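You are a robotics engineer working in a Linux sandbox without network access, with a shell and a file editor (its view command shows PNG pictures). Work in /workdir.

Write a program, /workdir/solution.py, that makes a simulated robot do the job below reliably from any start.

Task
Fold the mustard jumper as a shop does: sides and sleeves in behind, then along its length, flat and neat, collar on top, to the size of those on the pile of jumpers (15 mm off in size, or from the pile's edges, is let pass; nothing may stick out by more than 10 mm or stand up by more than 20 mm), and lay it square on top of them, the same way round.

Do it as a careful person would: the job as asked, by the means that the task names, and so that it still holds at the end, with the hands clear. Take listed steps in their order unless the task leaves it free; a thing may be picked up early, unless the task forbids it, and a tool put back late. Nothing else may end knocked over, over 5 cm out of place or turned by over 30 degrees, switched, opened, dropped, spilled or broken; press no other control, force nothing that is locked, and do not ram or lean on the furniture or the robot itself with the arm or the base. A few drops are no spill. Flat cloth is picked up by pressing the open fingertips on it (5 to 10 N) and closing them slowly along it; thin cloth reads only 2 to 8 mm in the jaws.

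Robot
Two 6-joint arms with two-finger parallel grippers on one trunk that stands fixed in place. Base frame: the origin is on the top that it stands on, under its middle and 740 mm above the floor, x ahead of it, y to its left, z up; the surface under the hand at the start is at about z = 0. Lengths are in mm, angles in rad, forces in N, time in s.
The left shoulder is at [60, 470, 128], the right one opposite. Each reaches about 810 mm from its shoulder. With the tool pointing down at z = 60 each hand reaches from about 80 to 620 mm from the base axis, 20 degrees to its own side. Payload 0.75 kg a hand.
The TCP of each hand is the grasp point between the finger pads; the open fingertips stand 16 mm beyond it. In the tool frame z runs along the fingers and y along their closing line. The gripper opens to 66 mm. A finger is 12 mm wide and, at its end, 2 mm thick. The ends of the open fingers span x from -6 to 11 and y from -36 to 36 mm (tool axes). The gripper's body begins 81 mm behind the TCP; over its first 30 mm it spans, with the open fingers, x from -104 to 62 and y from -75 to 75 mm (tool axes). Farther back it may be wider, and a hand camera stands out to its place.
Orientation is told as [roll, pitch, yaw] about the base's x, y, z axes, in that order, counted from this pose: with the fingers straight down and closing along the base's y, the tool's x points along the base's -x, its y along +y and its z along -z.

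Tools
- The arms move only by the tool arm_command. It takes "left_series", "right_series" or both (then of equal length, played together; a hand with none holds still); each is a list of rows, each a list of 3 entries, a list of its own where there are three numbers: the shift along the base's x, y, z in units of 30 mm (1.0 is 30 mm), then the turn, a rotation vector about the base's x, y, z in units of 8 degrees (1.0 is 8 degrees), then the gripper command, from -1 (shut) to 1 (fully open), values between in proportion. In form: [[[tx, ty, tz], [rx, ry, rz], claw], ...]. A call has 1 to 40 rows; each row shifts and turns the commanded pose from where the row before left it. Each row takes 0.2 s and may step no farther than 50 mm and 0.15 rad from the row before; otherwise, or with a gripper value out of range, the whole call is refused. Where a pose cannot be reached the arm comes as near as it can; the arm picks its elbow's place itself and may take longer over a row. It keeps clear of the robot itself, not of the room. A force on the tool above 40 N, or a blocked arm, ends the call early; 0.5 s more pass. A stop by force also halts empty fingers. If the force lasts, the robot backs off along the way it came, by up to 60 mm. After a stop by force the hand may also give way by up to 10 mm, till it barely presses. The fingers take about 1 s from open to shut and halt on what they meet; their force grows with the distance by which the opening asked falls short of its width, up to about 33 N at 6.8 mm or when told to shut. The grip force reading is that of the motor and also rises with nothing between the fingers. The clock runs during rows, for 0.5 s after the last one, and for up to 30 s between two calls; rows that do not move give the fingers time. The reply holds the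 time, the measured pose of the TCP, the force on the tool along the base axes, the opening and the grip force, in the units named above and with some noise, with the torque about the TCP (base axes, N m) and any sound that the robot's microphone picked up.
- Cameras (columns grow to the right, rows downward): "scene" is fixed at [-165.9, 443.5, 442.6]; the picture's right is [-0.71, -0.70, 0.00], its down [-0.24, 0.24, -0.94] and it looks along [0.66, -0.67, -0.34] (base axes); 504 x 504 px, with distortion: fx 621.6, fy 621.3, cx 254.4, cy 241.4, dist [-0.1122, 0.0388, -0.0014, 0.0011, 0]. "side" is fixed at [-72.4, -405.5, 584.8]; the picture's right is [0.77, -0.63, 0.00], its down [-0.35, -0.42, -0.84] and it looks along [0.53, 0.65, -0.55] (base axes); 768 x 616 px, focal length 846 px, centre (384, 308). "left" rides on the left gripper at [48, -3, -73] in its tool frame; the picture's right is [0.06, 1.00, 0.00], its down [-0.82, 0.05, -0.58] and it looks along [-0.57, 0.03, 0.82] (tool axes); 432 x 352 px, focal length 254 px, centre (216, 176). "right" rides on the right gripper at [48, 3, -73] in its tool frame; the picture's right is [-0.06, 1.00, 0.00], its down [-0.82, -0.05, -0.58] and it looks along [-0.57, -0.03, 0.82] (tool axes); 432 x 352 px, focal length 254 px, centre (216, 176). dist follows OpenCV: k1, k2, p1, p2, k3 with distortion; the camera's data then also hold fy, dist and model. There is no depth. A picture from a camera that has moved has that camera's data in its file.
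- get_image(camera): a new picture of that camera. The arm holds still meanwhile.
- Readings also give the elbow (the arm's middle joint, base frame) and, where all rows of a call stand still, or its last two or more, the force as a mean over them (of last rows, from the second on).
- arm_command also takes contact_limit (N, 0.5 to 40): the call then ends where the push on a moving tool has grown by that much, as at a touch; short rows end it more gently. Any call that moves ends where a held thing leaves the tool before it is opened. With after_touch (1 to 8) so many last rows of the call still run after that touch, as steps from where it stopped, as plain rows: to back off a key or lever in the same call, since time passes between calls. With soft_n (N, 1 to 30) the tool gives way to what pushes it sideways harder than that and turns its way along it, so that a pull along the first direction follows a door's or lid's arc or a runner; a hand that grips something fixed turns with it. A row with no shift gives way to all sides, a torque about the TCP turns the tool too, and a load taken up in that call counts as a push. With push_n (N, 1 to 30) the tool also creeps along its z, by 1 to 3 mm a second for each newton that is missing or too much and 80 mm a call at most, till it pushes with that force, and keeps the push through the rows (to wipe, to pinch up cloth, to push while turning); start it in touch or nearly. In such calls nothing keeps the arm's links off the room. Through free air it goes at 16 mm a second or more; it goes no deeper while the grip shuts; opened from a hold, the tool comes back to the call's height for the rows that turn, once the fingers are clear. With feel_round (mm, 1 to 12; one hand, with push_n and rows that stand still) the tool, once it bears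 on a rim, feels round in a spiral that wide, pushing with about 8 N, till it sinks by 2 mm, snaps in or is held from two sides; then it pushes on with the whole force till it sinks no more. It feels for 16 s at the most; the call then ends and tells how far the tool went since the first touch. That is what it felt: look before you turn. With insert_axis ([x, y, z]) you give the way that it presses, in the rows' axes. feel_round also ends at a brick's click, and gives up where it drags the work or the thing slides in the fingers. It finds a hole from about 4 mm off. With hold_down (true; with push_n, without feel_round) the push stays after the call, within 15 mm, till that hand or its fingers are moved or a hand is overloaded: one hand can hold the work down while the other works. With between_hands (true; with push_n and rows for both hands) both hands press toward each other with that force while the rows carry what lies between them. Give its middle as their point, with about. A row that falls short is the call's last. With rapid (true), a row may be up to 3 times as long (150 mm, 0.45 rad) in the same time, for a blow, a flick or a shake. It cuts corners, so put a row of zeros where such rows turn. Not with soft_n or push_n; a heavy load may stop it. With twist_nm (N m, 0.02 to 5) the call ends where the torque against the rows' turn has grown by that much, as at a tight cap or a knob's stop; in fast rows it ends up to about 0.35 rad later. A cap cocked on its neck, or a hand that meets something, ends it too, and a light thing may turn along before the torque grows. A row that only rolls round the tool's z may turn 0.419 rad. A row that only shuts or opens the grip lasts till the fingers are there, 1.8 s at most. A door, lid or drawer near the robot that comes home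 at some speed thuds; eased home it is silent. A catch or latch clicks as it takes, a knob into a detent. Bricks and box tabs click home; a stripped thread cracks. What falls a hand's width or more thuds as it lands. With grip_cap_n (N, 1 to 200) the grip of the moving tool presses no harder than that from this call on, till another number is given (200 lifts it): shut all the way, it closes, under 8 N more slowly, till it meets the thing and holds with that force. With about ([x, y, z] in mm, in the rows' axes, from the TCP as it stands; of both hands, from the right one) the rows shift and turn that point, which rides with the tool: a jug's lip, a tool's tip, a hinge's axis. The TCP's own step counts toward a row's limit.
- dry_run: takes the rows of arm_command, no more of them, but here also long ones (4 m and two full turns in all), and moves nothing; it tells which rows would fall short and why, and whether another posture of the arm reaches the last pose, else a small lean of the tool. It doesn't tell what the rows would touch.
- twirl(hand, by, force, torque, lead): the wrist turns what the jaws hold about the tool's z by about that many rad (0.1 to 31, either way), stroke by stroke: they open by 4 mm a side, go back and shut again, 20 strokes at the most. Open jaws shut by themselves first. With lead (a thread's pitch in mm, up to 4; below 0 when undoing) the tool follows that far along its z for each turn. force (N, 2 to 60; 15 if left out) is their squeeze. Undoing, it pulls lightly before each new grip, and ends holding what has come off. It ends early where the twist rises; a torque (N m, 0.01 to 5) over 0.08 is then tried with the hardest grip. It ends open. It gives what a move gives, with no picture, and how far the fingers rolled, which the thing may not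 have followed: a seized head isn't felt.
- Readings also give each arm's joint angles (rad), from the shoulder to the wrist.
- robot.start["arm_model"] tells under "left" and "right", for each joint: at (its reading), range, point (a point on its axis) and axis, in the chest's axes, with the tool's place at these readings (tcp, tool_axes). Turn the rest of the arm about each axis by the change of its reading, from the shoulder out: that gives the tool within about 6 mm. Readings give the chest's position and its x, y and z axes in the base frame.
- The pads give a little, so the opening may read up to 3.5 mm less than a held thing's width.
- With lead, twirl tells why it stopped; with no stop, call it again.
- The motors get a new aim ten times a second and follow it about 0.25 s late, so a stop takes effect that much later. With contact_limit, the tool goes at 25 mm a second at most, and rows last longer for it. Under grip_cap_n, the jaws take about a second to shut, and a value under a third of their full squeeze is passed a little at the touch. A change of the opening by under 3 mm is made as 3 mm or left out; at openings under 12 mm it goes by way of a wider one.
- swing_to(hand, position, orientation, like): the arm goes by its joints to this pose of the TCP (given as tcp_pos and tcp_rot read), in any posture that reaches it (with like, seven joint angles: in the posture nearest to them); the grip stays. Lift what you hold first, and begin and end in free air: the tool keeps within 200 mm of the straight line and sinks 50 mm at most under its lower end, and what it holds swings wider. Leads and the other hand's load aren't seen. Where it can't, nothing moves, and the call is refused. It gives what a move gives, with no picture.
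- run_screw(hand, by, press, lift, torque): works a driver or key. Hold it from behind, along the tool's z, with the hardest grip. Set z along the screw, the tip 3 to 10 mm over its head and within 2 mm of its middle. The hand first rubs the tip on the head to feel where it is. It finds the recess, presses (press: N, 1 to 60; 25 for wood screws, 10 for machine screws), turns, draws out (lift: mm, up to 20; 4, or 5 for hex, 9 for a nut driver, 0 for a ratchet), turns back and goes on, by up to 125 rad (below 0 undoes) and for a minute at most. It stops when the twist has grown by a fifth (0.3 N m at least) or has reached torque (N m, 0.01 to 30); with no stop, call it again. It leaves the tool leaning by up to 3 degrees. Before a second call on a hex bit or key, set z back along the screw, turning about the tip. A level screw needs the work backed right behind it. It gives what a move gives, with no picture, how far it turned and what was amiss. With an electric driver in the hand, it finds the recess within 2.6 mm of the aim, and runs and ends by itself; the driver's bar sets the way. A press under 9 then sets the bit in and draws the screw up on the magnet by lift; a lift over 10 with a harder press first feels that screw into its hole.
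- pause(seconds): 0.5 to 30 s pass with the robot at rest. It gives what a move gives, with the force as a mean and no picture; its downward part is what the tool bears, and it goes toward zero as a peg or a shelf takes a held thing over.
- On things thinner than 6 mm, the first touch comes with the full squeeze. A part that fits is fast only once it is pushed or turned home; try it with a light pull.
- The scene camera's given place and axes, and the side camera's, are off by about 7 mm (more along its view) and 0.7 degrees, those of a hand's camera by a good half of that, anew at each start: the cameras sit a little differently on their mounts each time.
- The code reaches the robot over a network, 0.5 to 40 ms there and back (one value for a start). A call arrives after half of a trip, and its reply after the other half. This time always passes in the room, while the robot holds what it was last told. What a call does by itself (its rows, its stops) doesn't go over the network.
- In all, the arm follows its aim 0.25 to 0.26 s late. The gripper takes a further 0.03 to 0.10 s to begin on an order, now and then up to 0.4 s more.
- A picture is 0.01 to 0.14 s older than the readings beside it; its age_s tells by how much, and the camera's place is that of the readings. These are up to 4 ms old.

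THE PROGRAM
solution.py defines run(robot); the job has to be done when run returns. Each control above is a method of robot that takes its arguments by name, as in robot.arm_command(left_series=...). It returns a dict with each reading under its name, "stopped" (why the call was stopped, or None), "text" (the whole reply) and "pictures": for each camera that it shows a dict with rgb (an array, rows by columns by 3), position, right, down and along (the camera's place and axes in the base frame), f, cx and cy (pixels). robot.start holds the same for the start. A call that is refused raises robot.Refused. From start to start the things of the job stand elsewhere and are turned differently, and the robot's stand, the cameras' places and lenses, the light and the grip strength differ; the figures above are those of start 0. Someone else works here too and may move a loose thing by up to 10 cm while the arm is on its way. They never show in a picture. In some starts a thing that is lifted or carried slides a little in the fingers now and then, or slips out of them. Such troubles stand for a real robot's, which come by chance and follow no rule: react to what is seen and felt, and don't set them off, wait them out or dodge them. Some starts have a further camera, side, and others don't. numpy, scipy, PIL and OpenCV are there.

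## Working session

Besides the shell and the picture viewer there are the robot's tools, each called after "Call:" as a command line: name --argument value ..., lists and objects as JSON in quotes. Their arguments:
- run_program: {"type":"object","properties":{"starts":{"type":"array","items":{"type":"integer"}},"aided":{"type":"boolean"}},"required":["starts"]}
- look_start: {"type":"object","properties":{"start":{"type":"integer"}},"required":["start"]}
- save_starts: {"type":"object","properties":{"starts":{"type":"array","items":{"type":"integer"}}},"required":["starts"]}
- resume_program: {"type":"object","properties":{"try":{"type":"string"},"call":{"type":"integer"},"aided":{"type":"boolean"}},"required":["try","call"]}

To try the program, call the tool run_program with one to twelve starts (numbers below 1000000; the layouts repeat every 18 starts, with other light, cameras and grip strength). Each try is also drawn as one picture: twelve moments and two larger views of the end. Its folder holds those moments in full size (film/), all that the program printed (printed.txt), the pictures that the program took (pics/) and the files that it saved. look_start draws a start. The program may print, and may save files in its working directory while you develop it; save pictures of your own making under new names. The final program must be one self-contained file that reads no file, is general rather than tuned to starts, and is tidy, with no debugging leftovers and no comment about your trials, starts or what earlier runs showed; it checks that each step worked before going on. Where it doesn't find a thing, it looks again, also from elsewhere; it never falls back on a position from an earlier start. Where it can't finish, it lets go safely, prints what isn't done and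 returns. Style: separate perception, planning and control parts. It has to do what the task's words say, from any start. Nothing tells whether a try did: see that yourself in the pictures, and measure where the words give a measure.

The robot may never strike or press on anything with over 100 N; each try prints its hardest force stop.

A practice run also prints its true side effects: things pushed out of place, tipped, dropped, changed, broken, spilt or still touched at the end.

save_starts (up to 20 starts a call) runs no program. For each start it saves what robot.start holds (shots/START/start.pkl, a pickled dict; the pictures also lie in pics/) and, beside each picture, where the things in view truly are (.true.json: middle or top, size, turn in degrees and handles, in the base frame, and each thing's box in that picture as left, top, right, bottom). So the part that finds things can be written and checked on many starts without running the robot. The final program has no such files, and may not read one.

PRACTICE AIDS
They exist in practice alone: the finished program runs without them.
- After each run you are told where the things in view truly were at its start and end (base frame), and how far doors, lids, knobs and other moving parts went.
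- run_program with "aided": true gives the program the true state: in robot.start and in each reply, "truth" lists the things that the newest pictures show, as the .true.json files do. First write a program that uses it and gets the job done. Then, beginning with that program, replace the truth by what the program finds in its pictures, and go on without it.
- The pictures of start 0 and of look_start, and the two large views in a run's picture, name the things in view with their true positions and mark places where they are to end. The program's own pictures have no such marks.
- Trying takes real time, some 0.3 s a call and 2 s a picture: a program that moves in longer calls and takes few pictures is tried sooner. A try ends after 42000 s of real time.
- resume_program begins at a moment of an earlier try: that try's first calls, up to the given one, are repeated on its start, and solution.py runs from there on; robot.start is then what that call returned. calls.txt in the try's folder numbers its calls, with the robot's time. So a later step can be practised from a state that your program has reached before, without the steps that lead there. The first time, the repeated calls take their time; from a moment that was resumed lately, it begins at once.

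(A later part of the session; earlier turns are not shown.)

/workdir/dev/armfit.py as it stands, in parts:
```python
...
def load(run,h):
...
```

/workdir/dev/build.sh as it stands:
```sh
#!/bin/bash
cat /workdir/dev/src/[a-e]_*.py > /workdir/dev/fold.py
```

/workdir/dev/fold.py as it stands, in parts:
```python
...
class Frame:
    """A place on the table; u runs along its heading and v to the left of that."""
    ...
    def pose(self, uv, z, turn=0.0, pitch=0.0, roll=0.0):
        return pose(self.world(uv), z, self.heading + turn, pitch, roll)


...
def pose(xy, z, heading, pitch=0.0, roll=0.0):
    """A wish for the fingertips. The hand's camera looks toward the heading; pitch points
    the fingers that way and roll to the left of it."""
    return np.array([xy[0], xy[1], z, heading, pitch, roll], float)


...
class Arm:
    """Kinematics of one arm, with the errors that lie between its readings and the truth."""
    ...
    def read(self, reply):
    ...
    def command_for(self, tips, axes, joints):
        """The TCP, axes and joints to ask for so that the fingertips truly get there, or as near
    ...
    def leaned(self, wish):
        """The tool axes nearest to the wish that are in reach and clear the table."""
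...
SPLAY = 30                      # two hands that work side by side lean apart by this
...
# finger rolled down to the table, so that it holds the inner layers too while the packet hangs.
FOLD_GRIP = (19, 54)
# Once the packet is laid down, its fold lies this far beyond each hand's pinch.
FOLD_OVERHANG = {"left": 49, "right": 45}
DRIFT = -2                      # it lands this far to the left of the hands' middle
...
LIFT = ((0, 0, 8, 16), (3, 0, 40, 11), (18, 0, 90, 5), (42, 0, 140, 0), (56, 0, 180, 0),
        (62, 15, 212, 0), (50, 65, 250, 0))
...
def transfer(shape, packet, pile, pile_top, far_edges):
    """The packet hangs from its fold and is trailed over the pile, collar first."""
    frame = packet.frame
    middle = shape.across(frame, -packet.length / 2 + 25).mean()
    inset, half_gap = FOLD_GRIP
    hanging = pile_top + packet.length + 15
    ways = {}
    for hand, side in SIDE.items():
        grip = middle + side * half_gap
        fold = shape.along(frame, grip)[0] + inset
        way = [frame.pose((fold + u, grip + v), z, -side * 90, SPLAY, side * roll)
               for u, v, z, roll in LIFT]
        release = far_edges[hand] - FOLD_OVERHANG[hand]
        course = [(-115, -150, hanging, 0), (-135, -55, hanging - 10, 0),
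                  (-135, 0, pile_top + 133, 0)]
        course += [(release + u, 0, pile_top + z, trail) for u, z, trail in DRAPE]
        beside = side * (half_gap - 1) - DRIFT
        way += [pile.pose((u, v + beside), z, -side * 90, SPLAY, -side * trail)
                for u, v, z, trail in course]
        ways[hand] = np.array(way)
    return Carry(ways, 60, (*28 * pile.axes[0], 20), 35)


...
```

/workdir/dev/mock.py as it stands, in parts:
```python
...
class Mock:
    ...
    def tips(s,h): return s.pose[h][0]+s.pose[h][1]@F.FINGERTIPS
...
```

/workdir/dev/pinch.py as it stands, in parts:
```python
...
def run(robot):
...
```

```bash
cd /workdir/dev; cat mock.py | head -150; mkdir -p /tmp/old; cp *.py *.pk /tmp/old/; cp fold_053.txt /tmp/old/fold.py; cd /tmp/old; OMP_NUM_THREADS=1 python mock.py 3 2>&1 | tail; nproc; uptime
```

```text
import sys,os,pickle,numpy as np,cv2
sys.path.insert(0,'/workdir/dev')
import fold as F, wrap
from scipy.spatial.distance import cdist
from scipy.spatial.transform import Rotation as Rot
LAY=pickle.load(open('/workdir/dev/layouts.pk','rb'))
BODY=np.array([(x,y,z) for x in(-30,15,62) for y in(-75,-37,0,37,75) for z in(-81,-111)]+[(x,y,z) for x in(-104,-70) for y in(-20,20) for z in(-81,-111,-150)]+[(60,0,-73)]+[(0,y*k,z) for k in(1,-1) for y,z in((36,16),(50,-20),(65,-55))],float)
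class Refused(Exception): pass
class Mock:
    Refused=Refused
    def __init__(s,n):
        s.start=pickle.load(open(f'/workdir/shots/{n}/start.pkl','rb')); L=LAY[n]; s.arm={h:F.Arm(s.start,h) for h in F.HANDS}
        s.q={h:a.joints for h,a in s.arm.items()}; s.cmd={h:(a.read_tcp,a.read_axes) for h,a in s.arm.items()}; s.pose=dict(s.cmd); s.gap=dict.fromkeys(F.HANDS,66.); s.F=dict.fromkeys(F.HANDS,0.); s.t=0
        g=F.table_grid(np.array([180,0.]),400,3).reshape(-1,2); s.P=F.Frame(*L['neck'],L['yaw']).world(g[F.CUT.distance(g)<-1.5]); s.z=2; g=g[F.CUT.distance(g)<-1.5]; s.sl=np.abs(g[:,1])>156
        p=L['pile'].get('blue') or L['pile'].get('green') or ([400,560],-10); s.pile=F.Frame(*p[0],p[1]); s.home=s.pile; s.pick={}; s.worst={}
    def note(s,k,v,*info):
        k=(wrap.S['step'],k)
        if v>s.worst.get(k,(0,))[0]: s.worst[k]=(round(v),*info)
    def tips(s,h): return s.pose[h][0]+s.pose[h][1]@F.FINGERTIPS
    def surface(s,p):
        on=np.abs(s.pile.local(p[:2])).max()<(60 if wrap.S['step']=='return' else 80); c=np.linalg.norm(s.P-p[:2],axis=1).min()<20 and wrap.S['step']!='return'
        return 68*on+(3 if not on else 20)*c
    def arm_command(s,**k):
        n=len(next(iter(k.values()))); assert n<=40; s.t+=.2*n+.5
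        for i in range(n):
            old={h:s.tips(h) for h in F.HANDS}; oldR={h:s.pose[h][1] for h in F.HANDS}; pts={}; opened=[]
            for h,a in s.arm.items():
                if h+'_series' in k:
                    d,w,g=k[h+'_series'][i]; d=np.array(d)*30; w=np.radians(8)*np.array(w); assert np.linalg.norm(d)<=50 and np.linalg.norm(w)<=.15 and -1<=g<=1
                    s.cmd[h]=t,R=s.cmd[h][0]+d,F.rotation(w)@s.cmd[h][1]; p=t+R@F.FINGERTIPS; z=s.surface(p); s.F[h]=max(0,z-p[2])*1.5; p[2]=max(z,p[2])
                    t2,R2,q=a.command_for(p,R,s.q[h]); s.note('jump',np.abs(q-s.q[h]).max()*100-55,h,p.round()); s.q[h]=q; s.pose[h]=t2,R2
                    s.note('reach',np.linalg.norm(t2+R2@F.FINGERTIPS-p)+200*np.linalg.norm(F.turn_between(R,R2))-2,h,p.round(),q.round(1))
                    if p[2]<30: s.note('tilt',np.degrees(np.arccos(-R[2,2]))-45,h,p.round())
                    if g<-.99 and h not in s.pick and s.surface(p)>0 and s.F[h]>0: s.pick[h]=p[:2]
                    s.gap[h]=max((g+1)*33,4*(h in s.pick))
                    if g>-.9 and h in s.pick: opened.append(h)
                t,R,P,A=a.chain(s.q[h]); B=t+BODY@R.T; C=np.vstack([np.linspace(P[2],P[4],8),np.linspace(P[4],t-R[:,2]*110,4)]); pts[h]=np.vstack([B,C]),np.r_[np.zeros(len(B)),[32]*len(C)]
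                s.note('table',8-B[:-6,2].min(),h,t.round()); Q,r=pts[h]
                s.note('pole',(62+r-np.hypot(Q[:,0],Q[:,1])).max(),h,t.round())
                top=77+45*(s.z>50); L=np.abs(s.pile.local(B[:-6,:2])).max(1); s.note('pile',np.minimum(100-15*(wrap.S['step']=='return')-L,top+8-B[:-6,2]).max(),h,t.round())
            s.note('clash',25-(cdist(pts['left'][0],pts['right'][0])-pts['left'][1][:,None]-pts['right'][1]).min(),s.tips('left').round(),s.tips('right').round())
            if opened:
                A=np.array([s.pick.pop(h) for h in opened]); B=np.array([s.tips(h) for h in opened]); Z=B[:,2].mean(); B=B[:,:2]
                if Z>62:
                    fa=F.Frame(*A.mean(0),F.bearing(A[0]-A[1])-90); fb=F.Frame(*B.mean(0),F.bearing(B[0]-B[1])-90); s.P=fb.world(fa.local(s.P)*[-1,1]+[14,0]); s.z=92
                else:
                    d=F.unit((A-B).sum(0)); M=(A+B)/2; nn=d if len(A)==1 else F.unit((M[0]-M[1])[::-1]*[1,-1]); nn=nn*np.sign(nn@d); m=M.mean(0)-nn*(14 if len(A)>1 else 7); e=(s.P-m)@nn*(s.sl if len(A)==1 else 1)
                    s.P=s.P-2*np.maximum(e,0)[:,None]*nn
            on=[h for h in F.HANDS if s.F[h]>1 and s.gap[h]>60]
            if len(on)==2:
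                fa=F.Frame(*(old['left']+old['right'])[:2]/2,F.bearing(old['left']-old['right'])); a,b=s.tips('left'),s.tips('right'); s.P=F.Frame(*(a+b)[:2]/2,F.bearing(a-b)).world(fa.local(s.P))
            p=s.tips('left'); dy=F.wrapped(F.bearing(s.pose['left'][1][:,1])-F.bearing(oldR['left'][:,1])); new=None
            if on==['left'] and p[2]>62: new=F.Frame(*(s.pile.origin+(p-old['left'])[:2]),s.pile.heading+dy)
            elif p[2]<25 and np.abs(s.pile.local(p[:2])).max()<92:
                l=s.pile.local(old['left'][:2]); l=l*min(1,91/np.abs(l).max()); f=F.Frame(*p[:2],s.pile.heading+dy); new=f.moved(*-l)
            if new:
                if s.z>50: s.P=new.world(s.pile.local(s.P))
                s.pile=new; c=new.world([[92,92],[92,-92],[-92,92],[-92,-92]]); s.note('plate',115-np.linalg.norm(F.densified(c[[0,1,3,2]],10)-[60,470],axis=1).min())
        r=dict(stopped=None,text='',t=s.t)
        for h in F.HANDS:
            q=np.zeros(7); q[F.MOVING_JOINTS]=s.q[h]
            r.update({h+'_tcp_pos':s.pose[h][0],h+'_tcp_rot':Rot.from_matrix(s.pose[h][1]@F.FINGERS_DOWN).as_euler('xyz'),h+'_joint angles':q,h+'_finger_gap':s.gap[h],h+'_force':[0,0,s.F[h]]})
        return r
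    def get_image(s,camera):
        if camera not in F.HANDS: return dict(pictures={camera:dict(rgb=np.zeros((9,9,3),np.uint8))})
        t,R=s.pose[camera]; k=F.SIDE[camera]; A=R@Rot.from_matrix(np.array([[.06*k,1,0],[-.82,.05*k,-.58],[-.57,.03*k,.82]]).T).as_matrix(); c=t+R@[48,-3*k,-73]
        u,v=np.meshgrid(np.arange(432)+.5-216,np.arange(352)+.5-176); D=np.dstack([u/254,v/254,u*0+1])@A.T
        at=lambda z:c[:2]+D[...,:2]*(c[2]-z)/np.maximum(-D[...,2:],1e-3)
        im=np.full((352,432,3),(170,125,118),np.uint8); X=at(0); im[(X[...,0]<660)&(np.abs(X[...,1])<750)]=210
        M=np.zeros((1200,2000),np.uint8); I=np.round(s.P+[200,1000]).astype(int); M[I[:,0],I[:,1]]=1; M=cv2.erode(cv2.dilate(M,F.disc(7)),F.disc(3)); X=(at(s.z)+[200,1000]).astype(np.float32)
        cloth=cv2.remap(M,X[...,1],X[...,0],0)>0; im[cloth]=(200,160,40)
        im[F.Box(s.pile,171,166,0).distance(at(64))<0]=(40,70,125)
        im[np.abs(np.linalg.norm(s.pile.local(at(74))-[-50,0],axis=-1)-25)<3]=(30,50,90)
        if s.z>50: im[cloth]=(200,160,40)
        cv2.fillPoly(im,[np.array([(126,126),(0,157),(0,351),(45,351),(128,151)]),np.array([(296,137),(292,162),(350,351),(431,351),(431,187)])],(8,8,8))
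        return dict(pictures={camera:dict(rgb=im,position=c,right=A[:,0],down=A[:,1],along=A[:,2],f=254.,cx=216.,cy=176.)})
if __name__=='__main__':
    if os.environ.get('EXP'): import exp; exp.install(**eval(f"dict({os.environ['EXP']})"))
    for n in map(int,sys.argv[1:]):
        os.makedirs(f'/tmp/mock/start{n}',exist_ok=True); os.chdir(f'/tmp/mock/start{n}'); open('log.txt','w'); m=Mock(n); J=wrap.run(m,snaps=bool(os.environ.get('SNAP')))
        L=open('log.txt').read()
        print(n,LAY[n]['neck'],wrap.fr(m.home),'->',wrap.fr(m.pile),L.strip().split('\n')[-1],'calls',wrap.S['calls'],'drags',L.count('g66.0 |')//2,'reseen',len([l for l in L.split('\n') if 'seen 0' in l and float(l.split()[1])<=.9]),*{l.strip() for l in L.split('\n') if 'SETBACK' in l and 'outline is not' not in l or 'Error' in l})
        for k,v in m.worst.items(): print('    ',*k,*v)
3 [184.0, 0.0] (469,526,-1.0) -> (494,525,-4.5) END ['the jumper does not lie square on the pile'] t 326 real 23 calls 271 drags 5 reseen 0
     length pole 21 right [114. -32. 145.]
     turn pole 12 right [150. -17.  18.]
     lay jump 76 right [ 205. -201.   25.]
     lay clash 2 [403. 196. 102.] [363.  98. 103.]
     lay pole 1 right [167.  66. 296.]
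     return pile 11 left [456. 426.  14.]
2
 18:28:32 up 21:25,  0 users,  load average: 0.55, 0.16, 0.05
```

```bash
cd /tmp/old; sed -i "s#sys.path.insert(0,'/workdir/dev')#sys.path.insert(0,'/tmp/old')#" mock.py wrap.py; OMP_NUM_THREADS=1 python mock.py 3 5 2>&1 | tail -20; cd /workdir/dev;  OMP_NUM_THREADS=1 python mock.py 5 7 9 2>&1 | tail -30
```

```text
3 [184.0, 0.0] (469,526,-1.0) -> (486,526,-2.8) END ['the jumper does not lie square on the pile'] t 326 real 22 calls 271 drags 5 reseen 0
     length pole 22 right [112. -32. 145.]
     turn pole 12 right [150. -17.  18.]
     lay clash 2 [417. 190. 110.] [376.  92. 111.]
     lay pole 1 right [167.  66. 303.]
     return pile 12 left [455. 411.  14.]
5 [234.0, -150.0] (425,427,10.0) -> (441,428,-6.4) END ['the jumper does not lie square on the pile', 'could not return: the pile does not go back to its place'] t 557 real 27 calls 432 drags 5 reseen 0 SETBACK the pile does not go back to its place
     length pole 23 right [111. -32. 144.]
     turn pole 13 right [150. -16. 145.]
     lay clash 2 [416. 189. 102.] [375.  91. 103.]
     lay pole 3 right [166.  67. 304.]
     return pile 13 left [401. 316.  14.]
5 [234.0, -150.0] (425,427,10.0) -> (446,427,-7.7) END ['the jumper does not lie square on the pile', 'could not return: the pile does not go back to its place'] t 556 real 28 calls 431 drags 5 reseen 0 SETBACK the pile does not go back to its place
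     length pole 25 right [110. -32.  68.]
     turn pole 13 right [150. -16.  18.]
     lay jump 54 right [ 205. -201.   23.]
     lay clash 2 [411. 191. 109.] [370.  94. 109.]
     lay pole 3 right [166.  67. 298.]
     return pile 11 left [403. 331.  14.]
7 [223.0, -63.0] (449,564,17.0) -> (475,567,2.5) END ['the jumper does not lie square on the pile'] t 320 real 22 calls 271 drags 5 reseen 0
     sleeveR tilt 2 right [407. -28.  29.]
     length pole 20 right [115. -33. 144.]
     turn pole 12 right [152. -15. 145.]
     lay clash 2 [375. 208. 150.] [334. 111. 151.]
     lay pole 4 right [166.  68. 295.]
     return pile 13 left [450. 464.  14.]
9 [134.0, 0.0] (299,556,7.0) -> (330,560,6.0) END ['the jumper does not lie square on the pile'] t 323 real 23 calls 277 drags 5 reseen 0
     length pole 18 right [113. -40.  56.]
     turn pole 11 right [148. -21.  18.]
     lay jump 91 right [ 205. -201.   25.]
     lay clash 2 [225. 230. 194.] [205. 124. 195.]
     return pile 11 left [258.  90.  14.]
```

```bash
cd /workdir/dev; cat > /tmp/jj.py <<'E'
import sys,os,numpy as np
sys.path.insert(0,'/workdir/dev')
import mock,wrap,fold as F
orig=mock.Mock.arm_command
def ac(s,**k):
    n=len(next(iter(k.values()))); r=None
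    for i in range(n):
        r=orig(s,**{kk:[v[i]] for kk,v in k.items()})
        if wrap.S['step']=='lay' and s.tips('right')[1]<-100 and s.tips('right')[2]<260 and s.tips('right')[0]<300: print(s.tips('right').round(), s.q['right'].round(2), s.gap['right'], '| L', s.q['left'].round(2),file=sys.stderr)
    return r
mock.Mock.arm_command=ac
os.makedirs('/tmp/mock/start3',exist_ok=True); os.chdir('/tmp/mock/start3'); m=mock.Mock(3); wrap.run(m,snaps=False)
print(m.arm['right'].limits, m.arm['right'].hinges)
E
OMP_NUM_THREADS=1 python /tmp/jj.py 2>&1 | tail -70; ls /workdir/runs | tail -20; cat pinch.py
```

```text
[ 290. -360.  259.] [ 0.5 -0.3  1.8 -0.   1.7 -1.2] 66.0 | L [0.6 0.1 1.3 0.4 1.7 1.8]
[ 290. -360.  259.] [ 0.5 -0.3  1.8 -0.   1.7 -1.2] 66.0 | L [0.6 0.1 1.3 0.4 1.7 1.8]
[ 290. -360.  259.] [ 0.5 -0.3  1.8 -0.   1.7 -1.2] 66.0 | L [0.6 0.1 1.3 0.4 1.7 1.8]
[ 294. -342.  254.] [ 0.5 -0.3  1.8  0.   1.7 -1.2] 66.0 | L [0.6 0.2 1.2 0.4 1.7 1.7]
[ 299. -324.  248.] [ 0.5 -0.3  1.7  0.   1.6 -1.1] 66.0 | L [0.6 0.2 1.1 0.4 1.8 1.6]
[ 260. -242.  229.] [ 0.8 -0.4  1.9  0.1  1.3 -0.9] 66.0 | L [ 1.2  0.3  1.2 -0.   1.3 -0.4]
[ 241. -228.  196.] [ 0.9 -0.4  2.1  0.1  1.1 -0.8] 66.0 | L [ 1.3  0.3  1.3 -0.1  1.1 -0.3]
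[ 223. -215.  162.] [ 1.  -0.5  2.3  0.   0.9 -0.7] 66.0 | L [ 1.3  0.4  1.4 -0.1  0.9 -0.3]
[ 204. -201.  129.] [ 1.1 -0.5  2.5 -0.   0.6 -0.6] 66.0 | L [ 1.3  0.4  1.4 -0.1  0.8 -0.3]
[ 204. -201.  106.] [ 1.1 -0.5  2.5 -0.   0.5 -0.6] 66.0 | L [ 1.3  0.4  1.4 -0.1  0.7 -0.3]
[ 204. -201.   83.] [ 1.1 -0.4  2.6 -0.   0.4 -0.6] 66.0 | L [ 1.3  0.5  1.5 -0.1  0.6 -0.3]
[ 204. -201.   83.] [ 1.1 -0.4  2.6 -0.   0.4 -0.6] 66.0 | L [ 1.3  0.5  1.5 -0.1  0.6 -0.3]
[ 204. -201.   63.] [ 1.1 -0.3  2.6 -0.1  0.3 -0.6] 60.0 | L [ 1.3  0.5  1.5 -0.2  0.6 -0.2]
[ 204. -201.   43.] [ 1.1 -0.3  2.6 -0.1  0.2 -0.5] 60.0 | L [ 1.3  0.5  1.5 -0.2  0.5 -0.2]
[ 203. -201.   23.] [ 1.1 -0.2  2.7 -0.2  0.1 -0.5] 60.0 | L [ 1.3  0.5  1.6 -0.2  0.5 -0.2]
[ 203. -201.   16.] [ 1.1 -0.2  2.7 -0.2  0.1 -0.4] 60.0 | L [ 1.3  0.6  1.6 -0.2  0.5 -0.2]
[ 203. -201.   10.] [ 1.1 -0.2  2.7 -0.4  0.  -0.2] 60.0 | L [ 1.3  0.6  1.6 -0.2  0.4 -0.2]
[ 203. -201.    7.] [ 1.1 -0.1  2.7 -0.6  0.  -0. ] 60.0 | L [ 1.3  0.6  1.6 -0.2  0.4 -0.2]
[ 203. -201.    5.] [ 1.1 -0.1  2.7 -0.9  0.   0.2] 60.0 | L [ 1.3  0.6  1.6 -0.2  0.4 -0.2]
[ 202. -201.    3.] [ 1.1 -0.1  2.7 -1.   0.   0.4] 60.0 | L [ 1.3  0.6  1.6 -0.2  0.4 -0.2]
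[ 202. -201.    3.] [ 1.1 -0.1  2.7 -1.   0.   0.4] 60.0 | L [ 1.3  0.6  1.6 -0.2  0.4 -0.2]
[ 202. -202.    3.] [ 1.1 -0.1  2.7 -1.1  0.   0.4] 60.0 | L [ 1.3  0.6  1.6 -0.2  0.4 -0.2]
[ 202. -202.    3.] [ 1.1 -0.1  2.7 -1.1  0.   0.4] 4 | L [ 1.3  0.6  1.6 -0.2  0.4 -0.2]
[ 202. -202.    3.] [ 1.1 -0.1  2.7 -1.1  0.   0.4] 4 | L [ 1.3  0.6  1.6 -0.2  0.4 -0.2]
[ 205. -201.   25.] [ 1.1 -0.2  2.6  0.2  0.1 -0.9] 4 | L [ 1.3  0.5  1.5 -0.1  0.5 -0.3]
[ 207. -202.   40.] [ 1.  -0.3  2.6  0.4  0.3 -1. ] 4 | L [ 1.3  0.5  1.5  0.   0.6 -0.4]
[ 212. -202.   57.] [ 1.  -0.3  2.6  0.4  0.4 -1.1] 4 | L [ 1.3  0.5  1.5  0.1  0.6 -0.4]
[ 216. -202.   73.] [ 0.9 -0.3  2.5  0.4  0.5 -1.1] 4 | L [ 1.3  0.5  1.4  0.1  0.7 -0.5]
[ 221. -203.   90.] [ 0.9 -0.3  2.5  0.4  0.6 -1.1] 4 | L [ 1.2  0.5  1.4  0.2  0.8 -0.5]
[ 229. -203.  106.] [ 0.8 -0.3  2.4  0.5  0.7 -1.1] 4 | L [ 1.2  0.5  1.3  0.2  0.8 -0.5]
[ 237. -204.  123.] [ 0.8 -0.3  2.3  0.5  0.8 -1.1] 4 | L [ 1.2  0.5  1.2  0.2  0.9 -0.5]
[ 245. -204.  139.] [ 0.7 -0.3  2.3  0.5  0.9 -1.1] 4 | L [ 1.2  0.5  1.1  0.3  1.  -0.6]
[ 252. -205.  159.] [ 0.7 -0.3  2.2  0.5  0.9 -1.1] 4 | L [ 1.1  0.5  1.1  0.3  1.1 -0.5]
[ 259. -205.  179.] [ 0.7 -0.3  2.1  0.4  1.  -1.1] 4 | L [ 1.1  0.6  1.   0.3  1.2 -0.5]
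[ 262. -198.  195.] [ 0.7 -0.3  2.1  0.4  1.1 -1.1] 4 | L [ 1.1  0.5  0.9  0.3  1.2 -0.5]
[ 266. -190.  211.] [ 0.7 -0.3  2.   0.4  1.1 -1. ] 4 | L [ 1.1  0.5  0.9  0.3  1.2 -0.5]
[ 263. -173.  224.] [ 0.8 -0.3  1.9  0.4  1.1 -1. ] 4 | L [ 1.1  0.4  1.   0.3  1.2 -0.6]
[ 260. -156.  237.] [ 0.8 -0.2  1.9  0.3  1.1 -0.9] 4 | L [ 1.1  0.4  1.1  0.3  1.3 -0.6]
[ 257. -140.  249.] [ 0.9 -0.2  1.8  0.3  1.2 -0.8] 4 | L [ 1.1  0.3  1.1  0.3  1.3 -0.6]
[ 245. -119.  254.] [ 1.  -0.2  1.7  0.3  1.1 -0.7] 4 | L [ 1.1  0.2  1.2  0.3  1.3 -0.6]
[[-3.1  3.1]
 [-1.8  1.2]
 [ 0.   3.1]
 [-3.1  3.1]
 [-1.8  2.2]
 [-3.1  3.1]] [[ 0.   0.   1. ]
 [-0.8  0.6  0. ]
 [-0.8  0.6  0. ]
 [ 0.6  0.8  0.1]
 [-0.8  0.6 -0. ]
 [-0.  -0.  -1. ]]
048_start170
048_start171
048_start172
048_start173
049_start173
050_start173
051_start173
052_start173
053_start162
053_start163
053_start164
053_start165
053_start166
053_start167
053_start168
053_start169
053_start170
053_start171
053_start172
053_start173
"""Pinch variants for the transfer on a plain run's state; one a run from queue.txt."""
import pickle,numpy as np,fold as F,wrap,exp
def variant(V):
    for k,v in V.items():
        if k.isupper(): setattr(F,k,v)
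    old=F.transfer
    def transfer(*a):
        c=old(*a); c.opening=V.get('opening',46)
        for h,s in F.SIDE.items():
            w=c.ways[h]; w[:,5]+=s*V.get('roll',0)*np.interp(range(len(w)),[0,3],[1,0])
        return c
    F.transfer=transfer
def run(robot):
    q=open('/workdir/dev/queue.txt').read().strip().split('\n'); open('/workdir/dev/queue.txt','w').write('\n'.join(q[1:])+'\n'); variant(eval('dict('+q[0]+')'))
    n=wrap.variant(); S=wrap.S; S['log']=open('log.txt','a'); wrap.patch(); P=wrap.Proxy(robot)
    J,keep=pickle.load(open(f'/workdir/runs/048_start{n}/ck_lay.pk','rb')); S.update(keep); S['step']='lay'; H=J.hands; H.robot=P
    r=robot.pause(seconds=.5)
    for h in F.HANDS: H.arms[h].read(r); H.take_stock(h); H._anchor(h)
    wrap.after(F.Hands,'press',lambda r,H,*a:S['step']=='lay' and wrap.snap(H.robot,'p0',('left','right')))
    wrap.after(F.Hands,'pinch',lambda r,H,*a:wrap.snap(H.robot,'p1',('left','right')))
    import relay; relay.hang_snap()
    J.lay_on_pile(); S['step']='pat'; J.pat_flat(); exp.measure(J,'v',J.pile.frame); wrap.log('VARIANT',q[0])
```

```bash
cd /workdir/runs; sed -n '1,200p' 053_start162/log.txt | grep -n -i -E "turn|fetch|lay|packet" | cut -c1-170 | head -30; for d in 053_start*; do awk '/STEP lay|== lay|^lay/{f=1} f&&/packet/{print FILENAME, $0; exit}' $d/log.txt | cut -c1-150; done
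```

```text
53:  packet (210,20,-178.3) 178x168 h0  T:M neck[159, 16, 2] c[245, 18, 20] top53
55:== turn call 185 t 224 real 3723
58:  packet (280,-60,-92.7) 174x165 h0  T:M neck[288, -115, 2] c[288, -33, 16] top51
62:  packet (290,-146,-2.4) 178x162 h0  T:M neck[350, -149, 2] c[267, -147, 15] top47
64:== fetch call 226 t 268 real 5371
69:== lay call 249 t 300 real 5428
73:  packet (291,-146,-2.2) 179x162 h0  T:M neck[350, -149, 2] c[267, -147, 15] top47 b(324,166,-15) r(318,168,-14) g(324,161,-17)
87:== return call 316 t 373 real 7656
053_start162/log.txt   packet (291,-146,-2.2) 179x162 h0  T:M neck[350, -149, 2] c[267, -147, 15] top47 b(324,166,-15) r(318,168,-14) g(324,161,-17)
053_start163/log.txt   packet (288,-153,-5.1) 176x169 h0  T:M neck[360, -160, 2] c[269, -158, 15] top49 b(354,167,-22) r(352,170,-21) g(356,163,-23)
053_start164/log.txt   packet (290,-152,-5.9) 178x153 h0  T:M neck[354, -161, 2] c[267, -149, 16] top48 b(320,169,-14) r(314,171,-12) g(320,164,-15)
053_start165/log.txt   packet (290,-153,-8.6) 180x156 h0  T:M neck[353, -165, 2] c[270, -151, 15] top46 b(355,170,-23) r(353,173,-22) g(358,166,-25)
053_start166/log.txt   packet (288,-155,-7.5) 177x158 h0  T:M neck[353, -169, 2] c[263, -156, 15] top49 b(310,157,-12) r(303,159,-11) g(309,153,-13)
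053_start167/log.txt   packet (285,-148,-10.1) 192x162 h0  T:M neck[330, -160, 2] c[256, -141, 16] top49 b(356,170,-22) r(353,174,-21) g(358,166,-24)
053_start168/log.txt   packet (290,-152,-6.8) 183x160 h0  T:M neck[343, -167, 1] c[262, -157, 16] top56 b(334,157,-17) r(329,159,-16) g(335,153,-18)
053_start169/log.txt   packet (291,-154,-8.8) 190x155 h0  T:M neck[335, -165, 2] c[257, -153, 16] top45 b(351,164,-23) r(350,168,-22) g(354,160,-25)
053_start170/log.txt   packet (291,-154,-7.1) 182x162 h0  T:M neck[356, -158, 2] c[269, -151, 14] top44 b(311,161,-12) r(304,162,-11) g(310,156,-13)
053_start171/log.txt   packet (292,-150,-7.2) 176x155 h0  T:M neck[344, -144, 1] c[263, -149, 16] top57 b(307,157,-11) r(300,159,-10) g(306,153,-12)
053_start172/log.txt   packet (285,-151,-6.2) 185x165 h0  T:M neck[334, -166, 2] c[255, -154, 16] top47 b(311,158,-12) r(303,160,-10) g(309,154,-13)
053_start173/log.txt   packet (289,-151,-6.1) 182x150 h0  T:M neck[348, -161, 2] c[267, -147, 16] top50 b(353,175,-22) r(351,178,-21) g(355,171,-24)
```

```bash
cd /workdir/dev; cat > /tmp/q5.py <<'E'
import sys,pickle,numpy as np
sys.path.insert(0,'/workdir/dev')
import fold as F
np.set_printoptions(precision=2,suppress=True)
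for n in (3,5,7,9,11):
  st=pickle.load(open(f'/workdir/shots/{n}/start.pkl','rb')); a=F.Arm(st,'right'); print(n,a.shoulder)
for P in ((290,-152),(315,-140),(325,-135),(335,-135)):
  for sp in (30,26):
    o=[]
    for d in (-10,0):
      f=F.Frame(P[0]+d,P[1]+d,-7); q=np.array([1.1,-.5,2.5,0,.6,-.6])
      for z in (120,80,50,20,0):
        w=f.pose((-72,-54),z,90,sp,-16); _,_,q=a.command_for(w[:3],a.leaned(w),q)
      o.append(q)
    print(P,sp,*o)
E
OMP_NUM_THREADS=1 python /tmp/q5.py; sed -n 69,87p /workdir/runs/053_start162/log.txt | cut -c1-220; cat /workdir/runs/052_start173/log.txt | cut -c1-220; tail -5 /workdir/runs/052_start173/calls.txt | cut -c1-300
```

```text
3 [  59.9 -470.2  128. ]
5 [  59.9 -470.   128.1]
7 [  59.9 -470.   128. ]
9 [  60.  -470.   127.7]
11 [  60. -470.  128.]
(290, -152) 30 [ 1.13 -0.13  2.7  -1.72  0.07  1.3 ] [ 1.11 -0.09  2.66 -1.66  0.06  1.23]
(290, -152) 26 [ 1.16 -0.12  2.65 -0.87  0.15  0.48] [ 1.14 -0.09  2.61 -0.79  0.14  0.38]
(315, -140) 30 [ 1.04 -0.07  2.62 -1.29  0.02  0.8 ] [ 1.02 -0.03  2.58 -0.72  0.02  0.21]
(315, -140) 26 [ 1.08 -0.06  2.58 -0.62  0.12  0.16] [ 1.06 -0.02  2.53 -0.52  0.13  0.04]
(325, -135) 30 [ 1.01 -0.04  2.59 -0.23  0.   -0.29] [ 1.   -0.01  2.55  0.    0.01 -0.53]
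(325, -135) 26 [ 1.05 -0.04  2.55 -0.5   0.12  0.01] [ 1.03  0.    2.5  -0.4   0.13 -0.09]
(335, -135) 30 [ 0.98 -0.03  2.57  0.7   0.02 -1.24] [ 0.97  0.01  2.53  0.75  0.03 -1.31]
(335, -135) 26 [ 1.01 -0.02  2.53 -0.34  0.11 -0.18] [ 1.    0.01  2.48 -0.26  0.12 -0.27]
== lay call 249 t 300 real 5428
  top (321,165,-15.3) 170x165 h68  T:M neck[350, -149, 2] c[267, -147, 15] top47 b(324,166,-15) r(318,168,-14) g(324,161,-17)
  far 84.5 of 85.0
  far 85.0 of 85.0
  packet (291,-146,-2.2) 179x162 h0  T:M neck[350, -149, 2] c[267, -147, 15] top47 b(324,166,-15) r(318,168,-14) g(324,161,-17)
  across [-84, 84] [-81, 81] [-68, 76] along [-88, 89] [-90, 95] [-93, 84] [-87, 98] [-81, 93]
  press |l [220, -93, 14] e[1, -4, 21] F11 g45.5 |r [214, -194, 16] e[2, 3, 13] F7 g45.8
  hold |l [224, -94, 14] e[5, -5, 21] F14 g8.3
  hold |r [214, -193, 16] e[2, 4, 13] F10 g9.9
  hold |l [380, 203, 120] e[-4, -1, 8] F-1 g7.3 |r [358, 101, 113] e[-2, 0, 0] F-0 g8.8
  level |l [385, 204, 106] e[1, 0, 11] F2 g7.3 |r [359, 101, 106] e[-1, 1, 5] F2 g8.6
== pat call 278 t 338 real 6697
  press |l [380, 203, 91] e[2, -2, 15] F8 g66.0 |r [349, 102, 87] e[1, 3, 13] F14 g65.8
  press |l [327, 218, 90] e[2, -2, 17] F8 g65.8 |r [296, 114, 87] e[0, 0, 1] F9 g65.8
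== square call 312 t 365 real 7649
  top (323,165,-16.3) 170x173 h93  T:M neck[243, 190, 83] c[346, 161, 93] top121 b(324,166,-15) r(319,168,-14) g(324,161,-17)
  bulges 95 0 0 [-87  89] [-84, 89] [-86, 89] [-85, 88] [-87, 82] [-86, 87]
  bulges 100 0 0 [-87  89] [-84, 89] [-86, 89] [-85, 88] [-87, 82] [-86, 87]
== return call 316 t 373 real 7656
   SWING left [364.5, 174.5, 283.9] [364.7, 174.7, 283.4] None
   SWING right [298.0, -349.3, 281.7] [298.0, -349.3, 281.5] None
  top (349,168,-22.9) 169x164 h71  T:M neck[334, -159, 2] c[264, -144, 16] top49 b(353,174,-22) r(351,177,-21) g(355,170,-24)
  far 85.0 of 84.5
  far 87.5 of 84.5
  packet (289,-148,-5.2) 189x156 h0  T:M neck[334, -159, 2] c[264, -144, 16] top49 b(353,174,-22) r(351,177,-21) g(355,170,-24)
  across [-84, 82] [-77, 79] [-75, 74] along [-97, 97] [-98, 98] [-95, 94] [-90, 94] [-84, 95]
  press |l [226, -87, 10] e[1, 0, 11] F18 g61.6 |r [208, -194, 13] e[1, 0, 10] F18 g61.6
  hold |l [228, -89, 8] e[2, -2, 10] F10 g13.6
  hold |r [207, -192, 12] e[0, 3, 9] F13 g15.0
  hold |l [414, 200, 115] e[-3, 2, 0] F-0 g11.9 |r [380, 98, 117] e[-1, -1, 1] F0 g12.9
  press |l [413, 199, 92] e[1, -2, 10] F9 g65.8 |r [370, 101, 89] e[2, 2, 13] F11 g65.8
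  press |l [361, 221, 89] e[0, -1, 11] F10 g65.8 |r [318, 121, 85] e[0, 0, 2] F12 g66.1
  MEASURE v [-88, 77] [-86, 84] [-83, 84] [-82, 83] [-83, 84] along [-78, 103] [-68, 103] [-78, 101]  T:M neck[298, 191, 90] c[389, 159, 92] top118 b(353,174,-22) r(351,177,-21) g(355,170,-24)
VARIANT roll=15,opening=62,FOLD_GRIP=(20,54)
337 390.1 s arm_command
338 392.5 s arm_command
339 398.2 s arm_command
340 398.2 s get_image
341 398.3 s get_image
```

```bash
cd /workdir/dev; python - <<'E'
p='src/c_planning.py'; s=open(p).read()
s=s.replace("""FOLD_GRIP = (19, 54)
""","""FOLD_GRIP = (19, 54)
ROLL_LEAN = 0.38                # rolled hands lean left, lest the right wrist stand straight
""")
s=s.replace("""        way = [frame.pose((fold + u, grip + v), z, -side * 90, SPLAY, side * roll)
               for u, v, z, roll in LIFT]
""","""        way = [frame.pose((fold + u, grip + v), z, -side * 90, SPLAY + side * roll * ROLL_LEAN,
                          side * roll) for u, v, z, roll in LIFT]
""")
open(p,'w').write(s)
E
./build.sh; awk 'length>100' fold.py; diff fold_053.txt fold.py; OMP_NUM_THREADS=1 python /tmp/jj.py 2>&1 | sed -n '/ 204. -201.  129/,/ 259. -205/p'; OMP_NUM_THREADS=1 python mock.py 3 9 | tail -20
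```

```text
612,613c612,616
< SPREAD = 6                      # the packet widens by this when it is turned over
< FOLD_GRIP = (13, 54)            # the packet is pinched this far from its fold and its middle
---
> SPREAD = 3                      # the packet widens by this when it is turned over
> # The packet is pinched this far from its fold and its middle. The bite is deep, with the outer
> # finger rolled down to the table, so that it holds the inner layers too while the packet hangs.
> FOLD_GRIP = (19, 54)
> ROLL_LEAN = 0.38                # rolled hands lean left, lest the right wrist stand straight
615c618
< FOLD_OVERHANG = {"left": 34, "right": 30}
---
> FOLD_OVERHANG = {"left": 49, "right": 45}
621,623c624,627
< # The fold's way up from the table, as (u, v, z), and down onto the pile, as (u, z, roll).
< LIFT = ((3, 0, 40), (18, 0, 90), (42, 0, 140), (62, 0, 180), (68, 15, 212), (55, 65, 250))
< DRAPE = ((-162, 139, 0), (-112, 137, 6), (-62, 113, 14), (-32, 87, 20), (-12, 60, 26), (0, 34, 30))
---
> # The fold's way up from the table, as (u, v, z, roll), and down onto the pile, as (u, z, roll).
> LIFT = ((0, 0, 8, 16), (3, 0, 40, 11), (18, 0, 90, 5), (42, 0, 140, 0), (56, 0, 180, 0),
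>         (62, 15, 212, 0), (50, 65, 250, 0))
> DRAPE = ((-148, 126, 0), (-98, 124, 6), (-55, 104, 14), (-30, 82, 20), (-11, 58, 26), (0, 34, 30))
833c837
<     hanging = pile_top + packet.length + 22
---
>     hanging = pile_top + packet.length + 15
838,839c842,843
<         way = [frame.pose((fold + u, grip + v), z, -side * 90, SPLAY)
<                for u, v, z in ((0, 0, 10), *LIFT)]
---
>         way = [frame.pose((fold + u, grip + v), z, -side * 90, SPLAY + side * roll * ROLL_LEAN,
>                           side * roll) for u, v, z, roll in LIFT]
842c846
<                   (-135, 0, pile_top + 146, 0)]
---
>                   (-135, 0, pile_top + 133, 0)]
848c852
<     return Carry(ways, 46, (*26 * pile.axes[0], 18), 32)
---
>     return Carry(ways, 60, (*28 * pile.axes[0], 20), 35)
[ 204. -201.  129.] [ 1.1 -0.5  2.4 -0.1  0.7 -0.5] 66.0 | L [ 1.3  0.3  1.5 -0.1  0.6 -0.3]
[ 204. -201.  106.] [ 1.1 -0.4  2.4 -0.2  0.6 -0.5] 66.0 | L [ 1.3  0.4  1.6 -0.1  0.5 -0.3]
[ 204. -201.   83.] [ 1.1 -0.4  2.5 -0.2  0.5 -0.4] 66.0 | L [ 1.3  0.4  1.6 -0.1  0.5 -0.3]
[ 204. -201.   83.] [ 1.1 -0.4  2.5 -0.2  0.5 -0.4] 66.0 | L [ 1.3  0.4  1.6 -0.1  0.5 -0.3]
[ 203. -201.   63.] [ 1.1 -0.3  2.5 -0.2  0.5 -0.4] 60.0 | L [ 1.3  0.4  1.6 -0.1  0.4 -0.3]
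[ 202. -201.   43.] [ 1.2 -0.3  2.6 -0.3  0.4 -0.3] 60.0 | L [ 1.3  0.5  1.6 -0.1  0.3 -0.3]
[ 201. -201.   23.] [ 1.2 -0.2  2.6 -0.4  0.3 -0.2] 60.0 | L [ 1.3  0.5  1.7 -0.1  0.3 -0.3]
[ 201. -201.   16.] [ 1.2 -0.2  2.6 -0.4  0.2 -0.2] 60.0 | L [ 1.3  0.5  1.7 -0.1  0.3 -0.3]
[ 201. -201.   10.] [ 1.2 -0.1  2.6 -0.5  0.2 -0.1] 60.0 | L [ 1.3  0.5  1.7 -0.1  0.3 -0.3]
[ 201. -201.    7.] [ 1.2 -0.1  2.6 -0.5  0.2 -0.1] 60.0 | L [ 1.3  0.6  1.7 -0.1  0.2 -0.3]
[ 201. -201.    5.] [ 1.2 -0.1  2.6 -0.5  0.2 -0. ] 60.0 | L [ 1.3  0.6  1.7 -0.1  0.2 -0.3]
[ 201. -201.    3.] [ 1.2 -0.1  2.6 -0.6  0.2 -0. ] 60.0 | L [ 1.3  0.6  1.7 -0.1  0.2 -0.3]
[ 201. -201.    3.] [ 1.2 -0.1  2.6 -0.6  0.2 -0. ] 60.0 | L [ 1.3  0.6  1.7 -0.1  0.2 -0.3]
[ 201. -201.    3.] [ 1.2 -0.1  2.6 -0.6  0.2 -0. ] 60.0 | L [ 1.3  0.6  1.7 -0.1  0.2 -0.3]
[ 201. -201.    3.] [ 1.2 -0.1  2.6 -0.6  0.2 -0. ] 4 | L [ 1.3  0.6  1.7 -0.1  0.2 -0.3]
[ 201. -201.    3.] [ 1.2 -0.1  2.6 -0.6  0.2 -0. ] 4 | L [ 1.3  0.6  1.7 -0.1  0.2 -0.3]
[ 203. -201.   25.] [ 1.1 -0.2  2.6 -0.1  0.3 -0.5] 4 | L [ 1.3  0.5  1.6  0.   0.3 -0.4]
[ 204. -201.   40.] [ 1.1 -0.2  2.6  0.1  0.3 -0.7] 4 | L [ 1.3  0.5  1.6  0.1  0.4 -0.5]
[ 209. -202.   57.] [ 1.  -0.3  2.5  0.2  0.4 -0.9] 4 | L [ 1.3  0.5  1.5  0.1  0.5 -0.5]
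[ 214. -202.   73.] [ 0.9 -0.3  2.5  0.3  0.5 -0.9] 4 | L [ 1.2  0.5  1.5  0.2  0.6 -0.5]
[ 219. -203.   90.] [ 0.9 -0.3  2.4  0.4  0.6 -1. ] 4 | L [ 1.2  0.5  1.4  0.2  0.7 -0.5]
[ 227. -203.  106.] [ 0.8 -0.3  2.4  0.4  0.7 -1.1] 4 | L [ 1.2  0.5  1.3  0.2  0.8 -0.6]
[ 235. -204.  123.] [ 0.8 -0.3  2.3  0.4  0.8 -1.1] 4 | L [ 1.2  0.5  1.2  0.2  0.9 -0.6]
[ 243. -204.  139.] [ 0.7 -0.3  2.3  0.5  0.9 -1.1] 4 | L [ 1.2  0.5  1.1  0.3  1.  -0.6]
[ 250. -205.  159.] [ 0.7 -0.3  2.2  0.5  0.9 -1.1] 4 | L [ 1.1  0.5  1.1  0.3  1.1 -0.5]
[ 257. -205.  179.] [ 0.7 -0.3  2.1  0.4  1.  -1.1] 4 | L [ 1.1  0.6  1.   0.3  1.2 -0.5]
[ 260. -198.  195.] [ 0.7 -0.3  2.1  0.4  1.1 -1.1] 4 | L [ 1.1  0.5  0.9  0.3  1.2 -0.5]
[ 264. -190.  211.] [ 0.7 -0.3  2.   0.4  1.1 -1. ] 4 | L [ 1.1  0.5  0.9  0.3  1.2 -0.5]
[ 261. -173.  224.] [ 0.8 -0.3  1.9  0.4  1.1 -1. ] 4 | L [ 1.1  0.4  1.   0.3  1.2 -0.5]
[ 258. -157.  237.] [ 0.8 -0.2  1.9  0.3  1.1 -0.9] 4 | L [ 1.1  0.4  1.1  0.3  1.3 -0.6]
[ 255. -140.  249.] [ 0.9 -0.2  1.8  0.3  1.2 -0.8] 4 | L [ 1.1  0.3  1.1  0.3  1.3 -0.6]
[ 243. -119.  254.] [ 1.  -0.2  1.7  0.3  1.1 -0.7] 4 | L [ 1.1  0.2  1.2  0.3  1.3 -0.6]
[[-3.1  3.1]
 [-1.8  1.2]
 [ 0.   3.1]
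 [-3.1  3.1]
 [-1.8  2.2]
 [-3.1  3.1]] [[ 0.   0.   1. ]
 [-0.8  0.6  0. ]
 [-0.8  0.6  0. ]
 [ 0.6  0.8  0.1]
 [-0.8  0.6 -0. ]
 [-0.  -0.  -1. ]]
3 [184.0, 0.0] (469,526,-1.0) -> (493,527,-2.9) END ['the jumper does not lie square on the pile'] t 326 real 21 calls 271 drags 5 reseen 0
     length pole 21 right [114. -32. 145.]
     turn pole 12 right [150. -17.  18.]
     lay clash 2 [403. 196. 102.] [363.  98. 103.]
     lay pole 1 right [167.  66. 296.]
     return pile 11 left [288. 126.  14.]
9 [134.0, 0.0] (299,556,7.0) -> (332,562,7.7) END ['the jumper does not lie square on the pile'] t 323 real 23 calls 277 drags 5 reseen 0
     length pole 18 right [113. -40.  56.]
     turn pole 11 right [148. -21.  18.]
     lay clash 2 [225. 230. 194.] [205. 124. 195.]
     return pile 11 left [256.  91.  14.]
```

```bash
cd /workdir/runs; for r in $(ls | cut -d_ -f1 | sort -u | tail -30); do n=$(ls -d ${r}_* | wc -l); echo $r n=$n $(for d in ${r}_*; do grep -h -o "END.*" $d/log.txt 2>/dev/null | grep -o "real [0-9]*" | cut -d' ' -f2; done | tr '\n' ' ') end $(stat -c %y ${r}_*/calls.txt | sort | sed -n '1p;$p' | cut -c12-16 | tr '\n' ' '); done; cp /workdir/dev/fold.py /workdir/solution.py; cp /workdir/dev/fold.py /workdir/dev/fold_054.txt; cmp /workdir/solution.py /workdir/dev/fold.py
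```

```text
024 n=12 3513 2088 1853 3893 3616 3933 3708 3582 3726 3803 3657 3940 end 00:00 00:00
025 n=12 4252 4390 3888 4470 4215 4686 4735 5046 4167 4294 4170 4360 end 00:00 00:00
026 n=12 6655 6686 6913 6755 6524 6701 6327 6905 6486 6699 6299 6280 end 00:00 00:00
027 n=12 end 00:00 00:00
028 n=12 3927 4164 3896 3897 3955 4035 3925 4017 3919 4231 3699 4150 end 00:00 00:00
029 n=1 end 00:00 00:00
030 n=1 end 00:00 00:00
031 n=2 end 00:00 00:00
032 n=12 end 00:00 00:00
033 n=1 673 end 00:00 00:00
034 n=1 0 end 00:00 00:00
035 n=12 6242 6886 7020 7065 6591 6950 6936 6971 6728 6426 6552 5924 end 00:00 00:00
036 n=1 189 end 00:00 00:00
037 n=1 294 end 00:00 00:00
038 n=12 6416 6126 6701 6135 6375 6125 6294 6571 6652 6550 6369 6074 end 00:00 00:00
039 n=1 881 end 00:00 00:00
040 n=1 794 end 00:00 00:00
041 n=1 765 end 00:00 00:00
042 n=1 838 end 00:00 00:00
043 n=1 918 end 00:00 00:00
044 n=1 969 end 00:00 00:00
045 n=1 933 end 00:00 00:00
046 n=1 777 end 00:00 00:00
047 n=12 end 00:00 00:00
048 n=12 7874 8258 8443 7926 8575 8778 8170 8606 8711 8540 8269 8376 end 00:00 00:00
049 n=1 end 00:00 00:00
050 n=1 end 00:00 00:00
051 n=1 end 00:00 00:00
052 n=1 end 00:00 00:00
053 n=12 8015 9003 8626 8769 9346 8676 9114 8999 8798 9084 9358 8193 end 00:00 00:00
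```

Call:
run_program --starts '[174,175,177,178,179,180]'

```text
start 174: the program ran to its end; ended at 410 s after 335 calls; force stops 0; side effects: none; picture: runs/054_start174/film.png
truly, at the start (base frame, mm): mustard jumper middle [267.0, 50.0, 2.0], its own corners (two of the hem, then the upper outer ends) [[368.0, 403.0, 6.0], [368.0, -303.0, 6.0], [125.0, -114.0, 1.0], [125.0, 214.0, 1.0]], the middle of its top edge [84.0, 50.0, 2.0], 100% lying open
truly, at the end (base frame, mm): mustard jumper middle [325.0, 611.0, 92.0], its own corners (two of the hem, then the upper outer ends) [[357.0, 673.0, 87.0], [379.0, 590.0, 94.0], [256.0, 613.0, 87.0], [285.0, 583.0, 89.0]], the middle of its top edge [227.0, 587.0, 90.0], 21% lying open; folded blue jumper middle [300.0, 602.0, 64.0], turned 109.0 degrees; folded red jumper middle [298.0, 590.0, 38.0], turned 110.0 degrees; folded green jumper middle [303.0, 589.0, 13.0], turned 106.0 degrees
The jumper lies folded on the pile.

start 175: the program ran to its end; ended at 399 s after 328 calls; force stops 0; side effects: none; picture: runs/054_start175/film.png
truly, at the start (base frame, mm): mustard jumper middle [340.0, -64.0, 2.0], its own corners (two of the hem, then the upper outer ends) [[383.0, 301.0, 6.0], [496.0, -396.0, 6.0], [226.0, -249.0, 1.0], [174.0, 76.0, 1.0]], the middle of its top edge [159.0, -93.0, 2.0], 100% lying open
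truly, at the end (base frame, mm): mustard jumper middle [398.0, 559.0, 92.0], its own corners (two of the hem, then the upper outer ends) [[424.0, 627.0, 83.0], [466.0, 537.0, 86.0], [339.0, 563.0, 92.0], [350.0, 533.0, 88.0]], the middle of its top edge [295.0, 532.0, 84.0], 20% lying open; folded blue jumper middle [372.0, 551.0, 64.0], turned 105.0 degrees; folded red jumper middle [370.0, 538.0, 38.0], turned 106.0 degrees; folded green jumper middle [376.0, 536.0, 13.0], turned 103.0 degrees
The jumper lies folded on the pile.

start 177: the program ran to its end; ended at 440 s after 353 calls; force stops 0; side effects: none; picture: runs/054_start177/film.png
truly, at the start (base frame, mm): mustard jumper middle [320.0, -56.0, 2.0], its own corners (two of the hem, then the upper outer ends) [[413.0, 299.0, 6.0], [429.0, -407.0, 6.0], [182.0, -223.0, 1.0], [175.0, 105.0, 1.0]], the middle of its top edge [137.0, -60.0, 2.0], 100% lying open; folded blue jumper middle [373.0, 548.0, 64.0], turned 60.0 degrees; folded red jumper middle [372.0, 552.0, 38.0], turned 61.0 degrees; folded green jumper middle [374.0, 544.0, 13.0], turned 59.0 degrees
truly, at the end (base frame, mm): mustard jumper middle [408.0, 537.0, 93.0], its own corners (two of the hem, then the upper outer ends) [[459.0, 546.0, 87.0], [429.0, 480.0, 86.0], [371.0, 597.0, 86.0], [347.0, 547.0, 87.0]], the middle of its top edge [316.0, 578.0, 92.0], 21% lying open; folded blue jumper middle [377.0, 546.0, 64.0], turned 70.0 degrees; folded red jumper middle [375.0, 550.0, 38.0], turned 71.0 degrees; folded green jumper middle [381.0, 545.0, 13.0], turned 68.0 degrees
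The jumper lies folded on the pile.

start 178: the program ran to its end; ended at 416 s after 354 calls; force stops 0; side effects: none; picture: runs/054_start178/film.png
truly, at the start (base frame, mm): mustard jumper middle [441.0, 10.0, 2.0], its own corners (two of the hem, then the upper outer ends) [[536.0, 365.0, 6.0], [548.0, -341.0, 6.0], [302.0, -157.0, 1.0], [297.0, 172.0, 1.0]], the middle of its top edge [258.0, 7.0, 2.0], 100% lying open; folded blue jumper middle [456.0, 601.0, 64.0], turned 66.0 degrees; folded red jumper middle [454.0, 603.0, 38.0], turned 67.0 degrees
truly, at the end (base frame, mm): mustard jumper middle [479.0, 588.0, 92.0], its own corners (two of the hem, then the upper outer ends) [[540.0, 606.0, 91.0], [516.0, 555.0, 97.0], [426.0, 643.0, 85.0], [415.0, 596.0, 91.0]], the middle of its top edge [376.0, 621.0, 89.0], 21% lying open; folded blue jumper middle [454.0, 597.0, 64.0], turned 67.0 degrees; folded red jumper middle [453.0, 600.0, 38.0], turned 68.0 degrees; folded green jumper middle [459.0, 596.0, 13.0], turned 64.0 degrees
The jumper lies folded on the pile.

start 179: the program ran to its end; ended at 412 s after 356 calls; force stops 0; side effects: none; picture: runs/054_start179/film.png
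truly, at the start (base frame, mm): mustard jumper middle [392.0, -6.0, 2.0], its own corners (two of the hem, then the upper outer ends) [[503.0, 344.0, 6.0], [483.0, -362.0, 6.0], [246.0, -166.0, 1.0], [255.0, 162.0, 1.0]], the middle of its top edge [209.0, -1.0, 2.0], 100% lying open
truly, at the end (base frame, mm): mustard jumper middle [470.0, 614.0, 92.0], its own corners (two of the hem, then the upper outer ends) [[508.0, 647.0, 97.0], [510.0, 601.0, 90.0], [398.0, 623.0, 89.0], [439.0, 581.0, 86.0]], the middle of its top edge [377.0, 582.0, 93.0], 21% lying open; folded blue jumper middle [446.0, 605.0, 64.0], turned 107.0 degrees
The jumper lies folded on the pile.

start 180: the program ran to its end; ended at 412 s after 333 calls; force stops 0; side effects: none; picture: runs/054_start180/film.png
truly, at the start (base frame, mm): mustard jumper middle [367.0, 0.0, 2.0], its own corners (two of the hem, then the upper outer ends) [[468.0, 353.0, 6.0], [468.0, -353.0, 6.0], [225.0, -164.0, 1.0], [225.0, 164.0, 1.0]], the middle of its top edge [184.0, 0.0, 2.0], 100% lying open
truly, at the end (base frame, mm): mustard jumper middle [421.0, 560.0, 92.0], its own corners (two of the hem, then the upper outer ends) [[449.0, 607.0, 83.0], [460.0, 534.0, 91.0], [352.0, 587.0, 82.0], [368.0, 545.0, 93.0]], the middle of its top edge [318.0, 555.0, 86.0], 21% lying open; folded blue jumper middle [400.0, 559.0, 64.0], turned 90.0 degrees; folded red jumper middle [396.0, 558.0, 38.0], turned 91.0 degrees; folded green jumper middle [399.0, 557.0, 13.0], turned 87.0 degrees
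The jumper lies folded on the pile.
```

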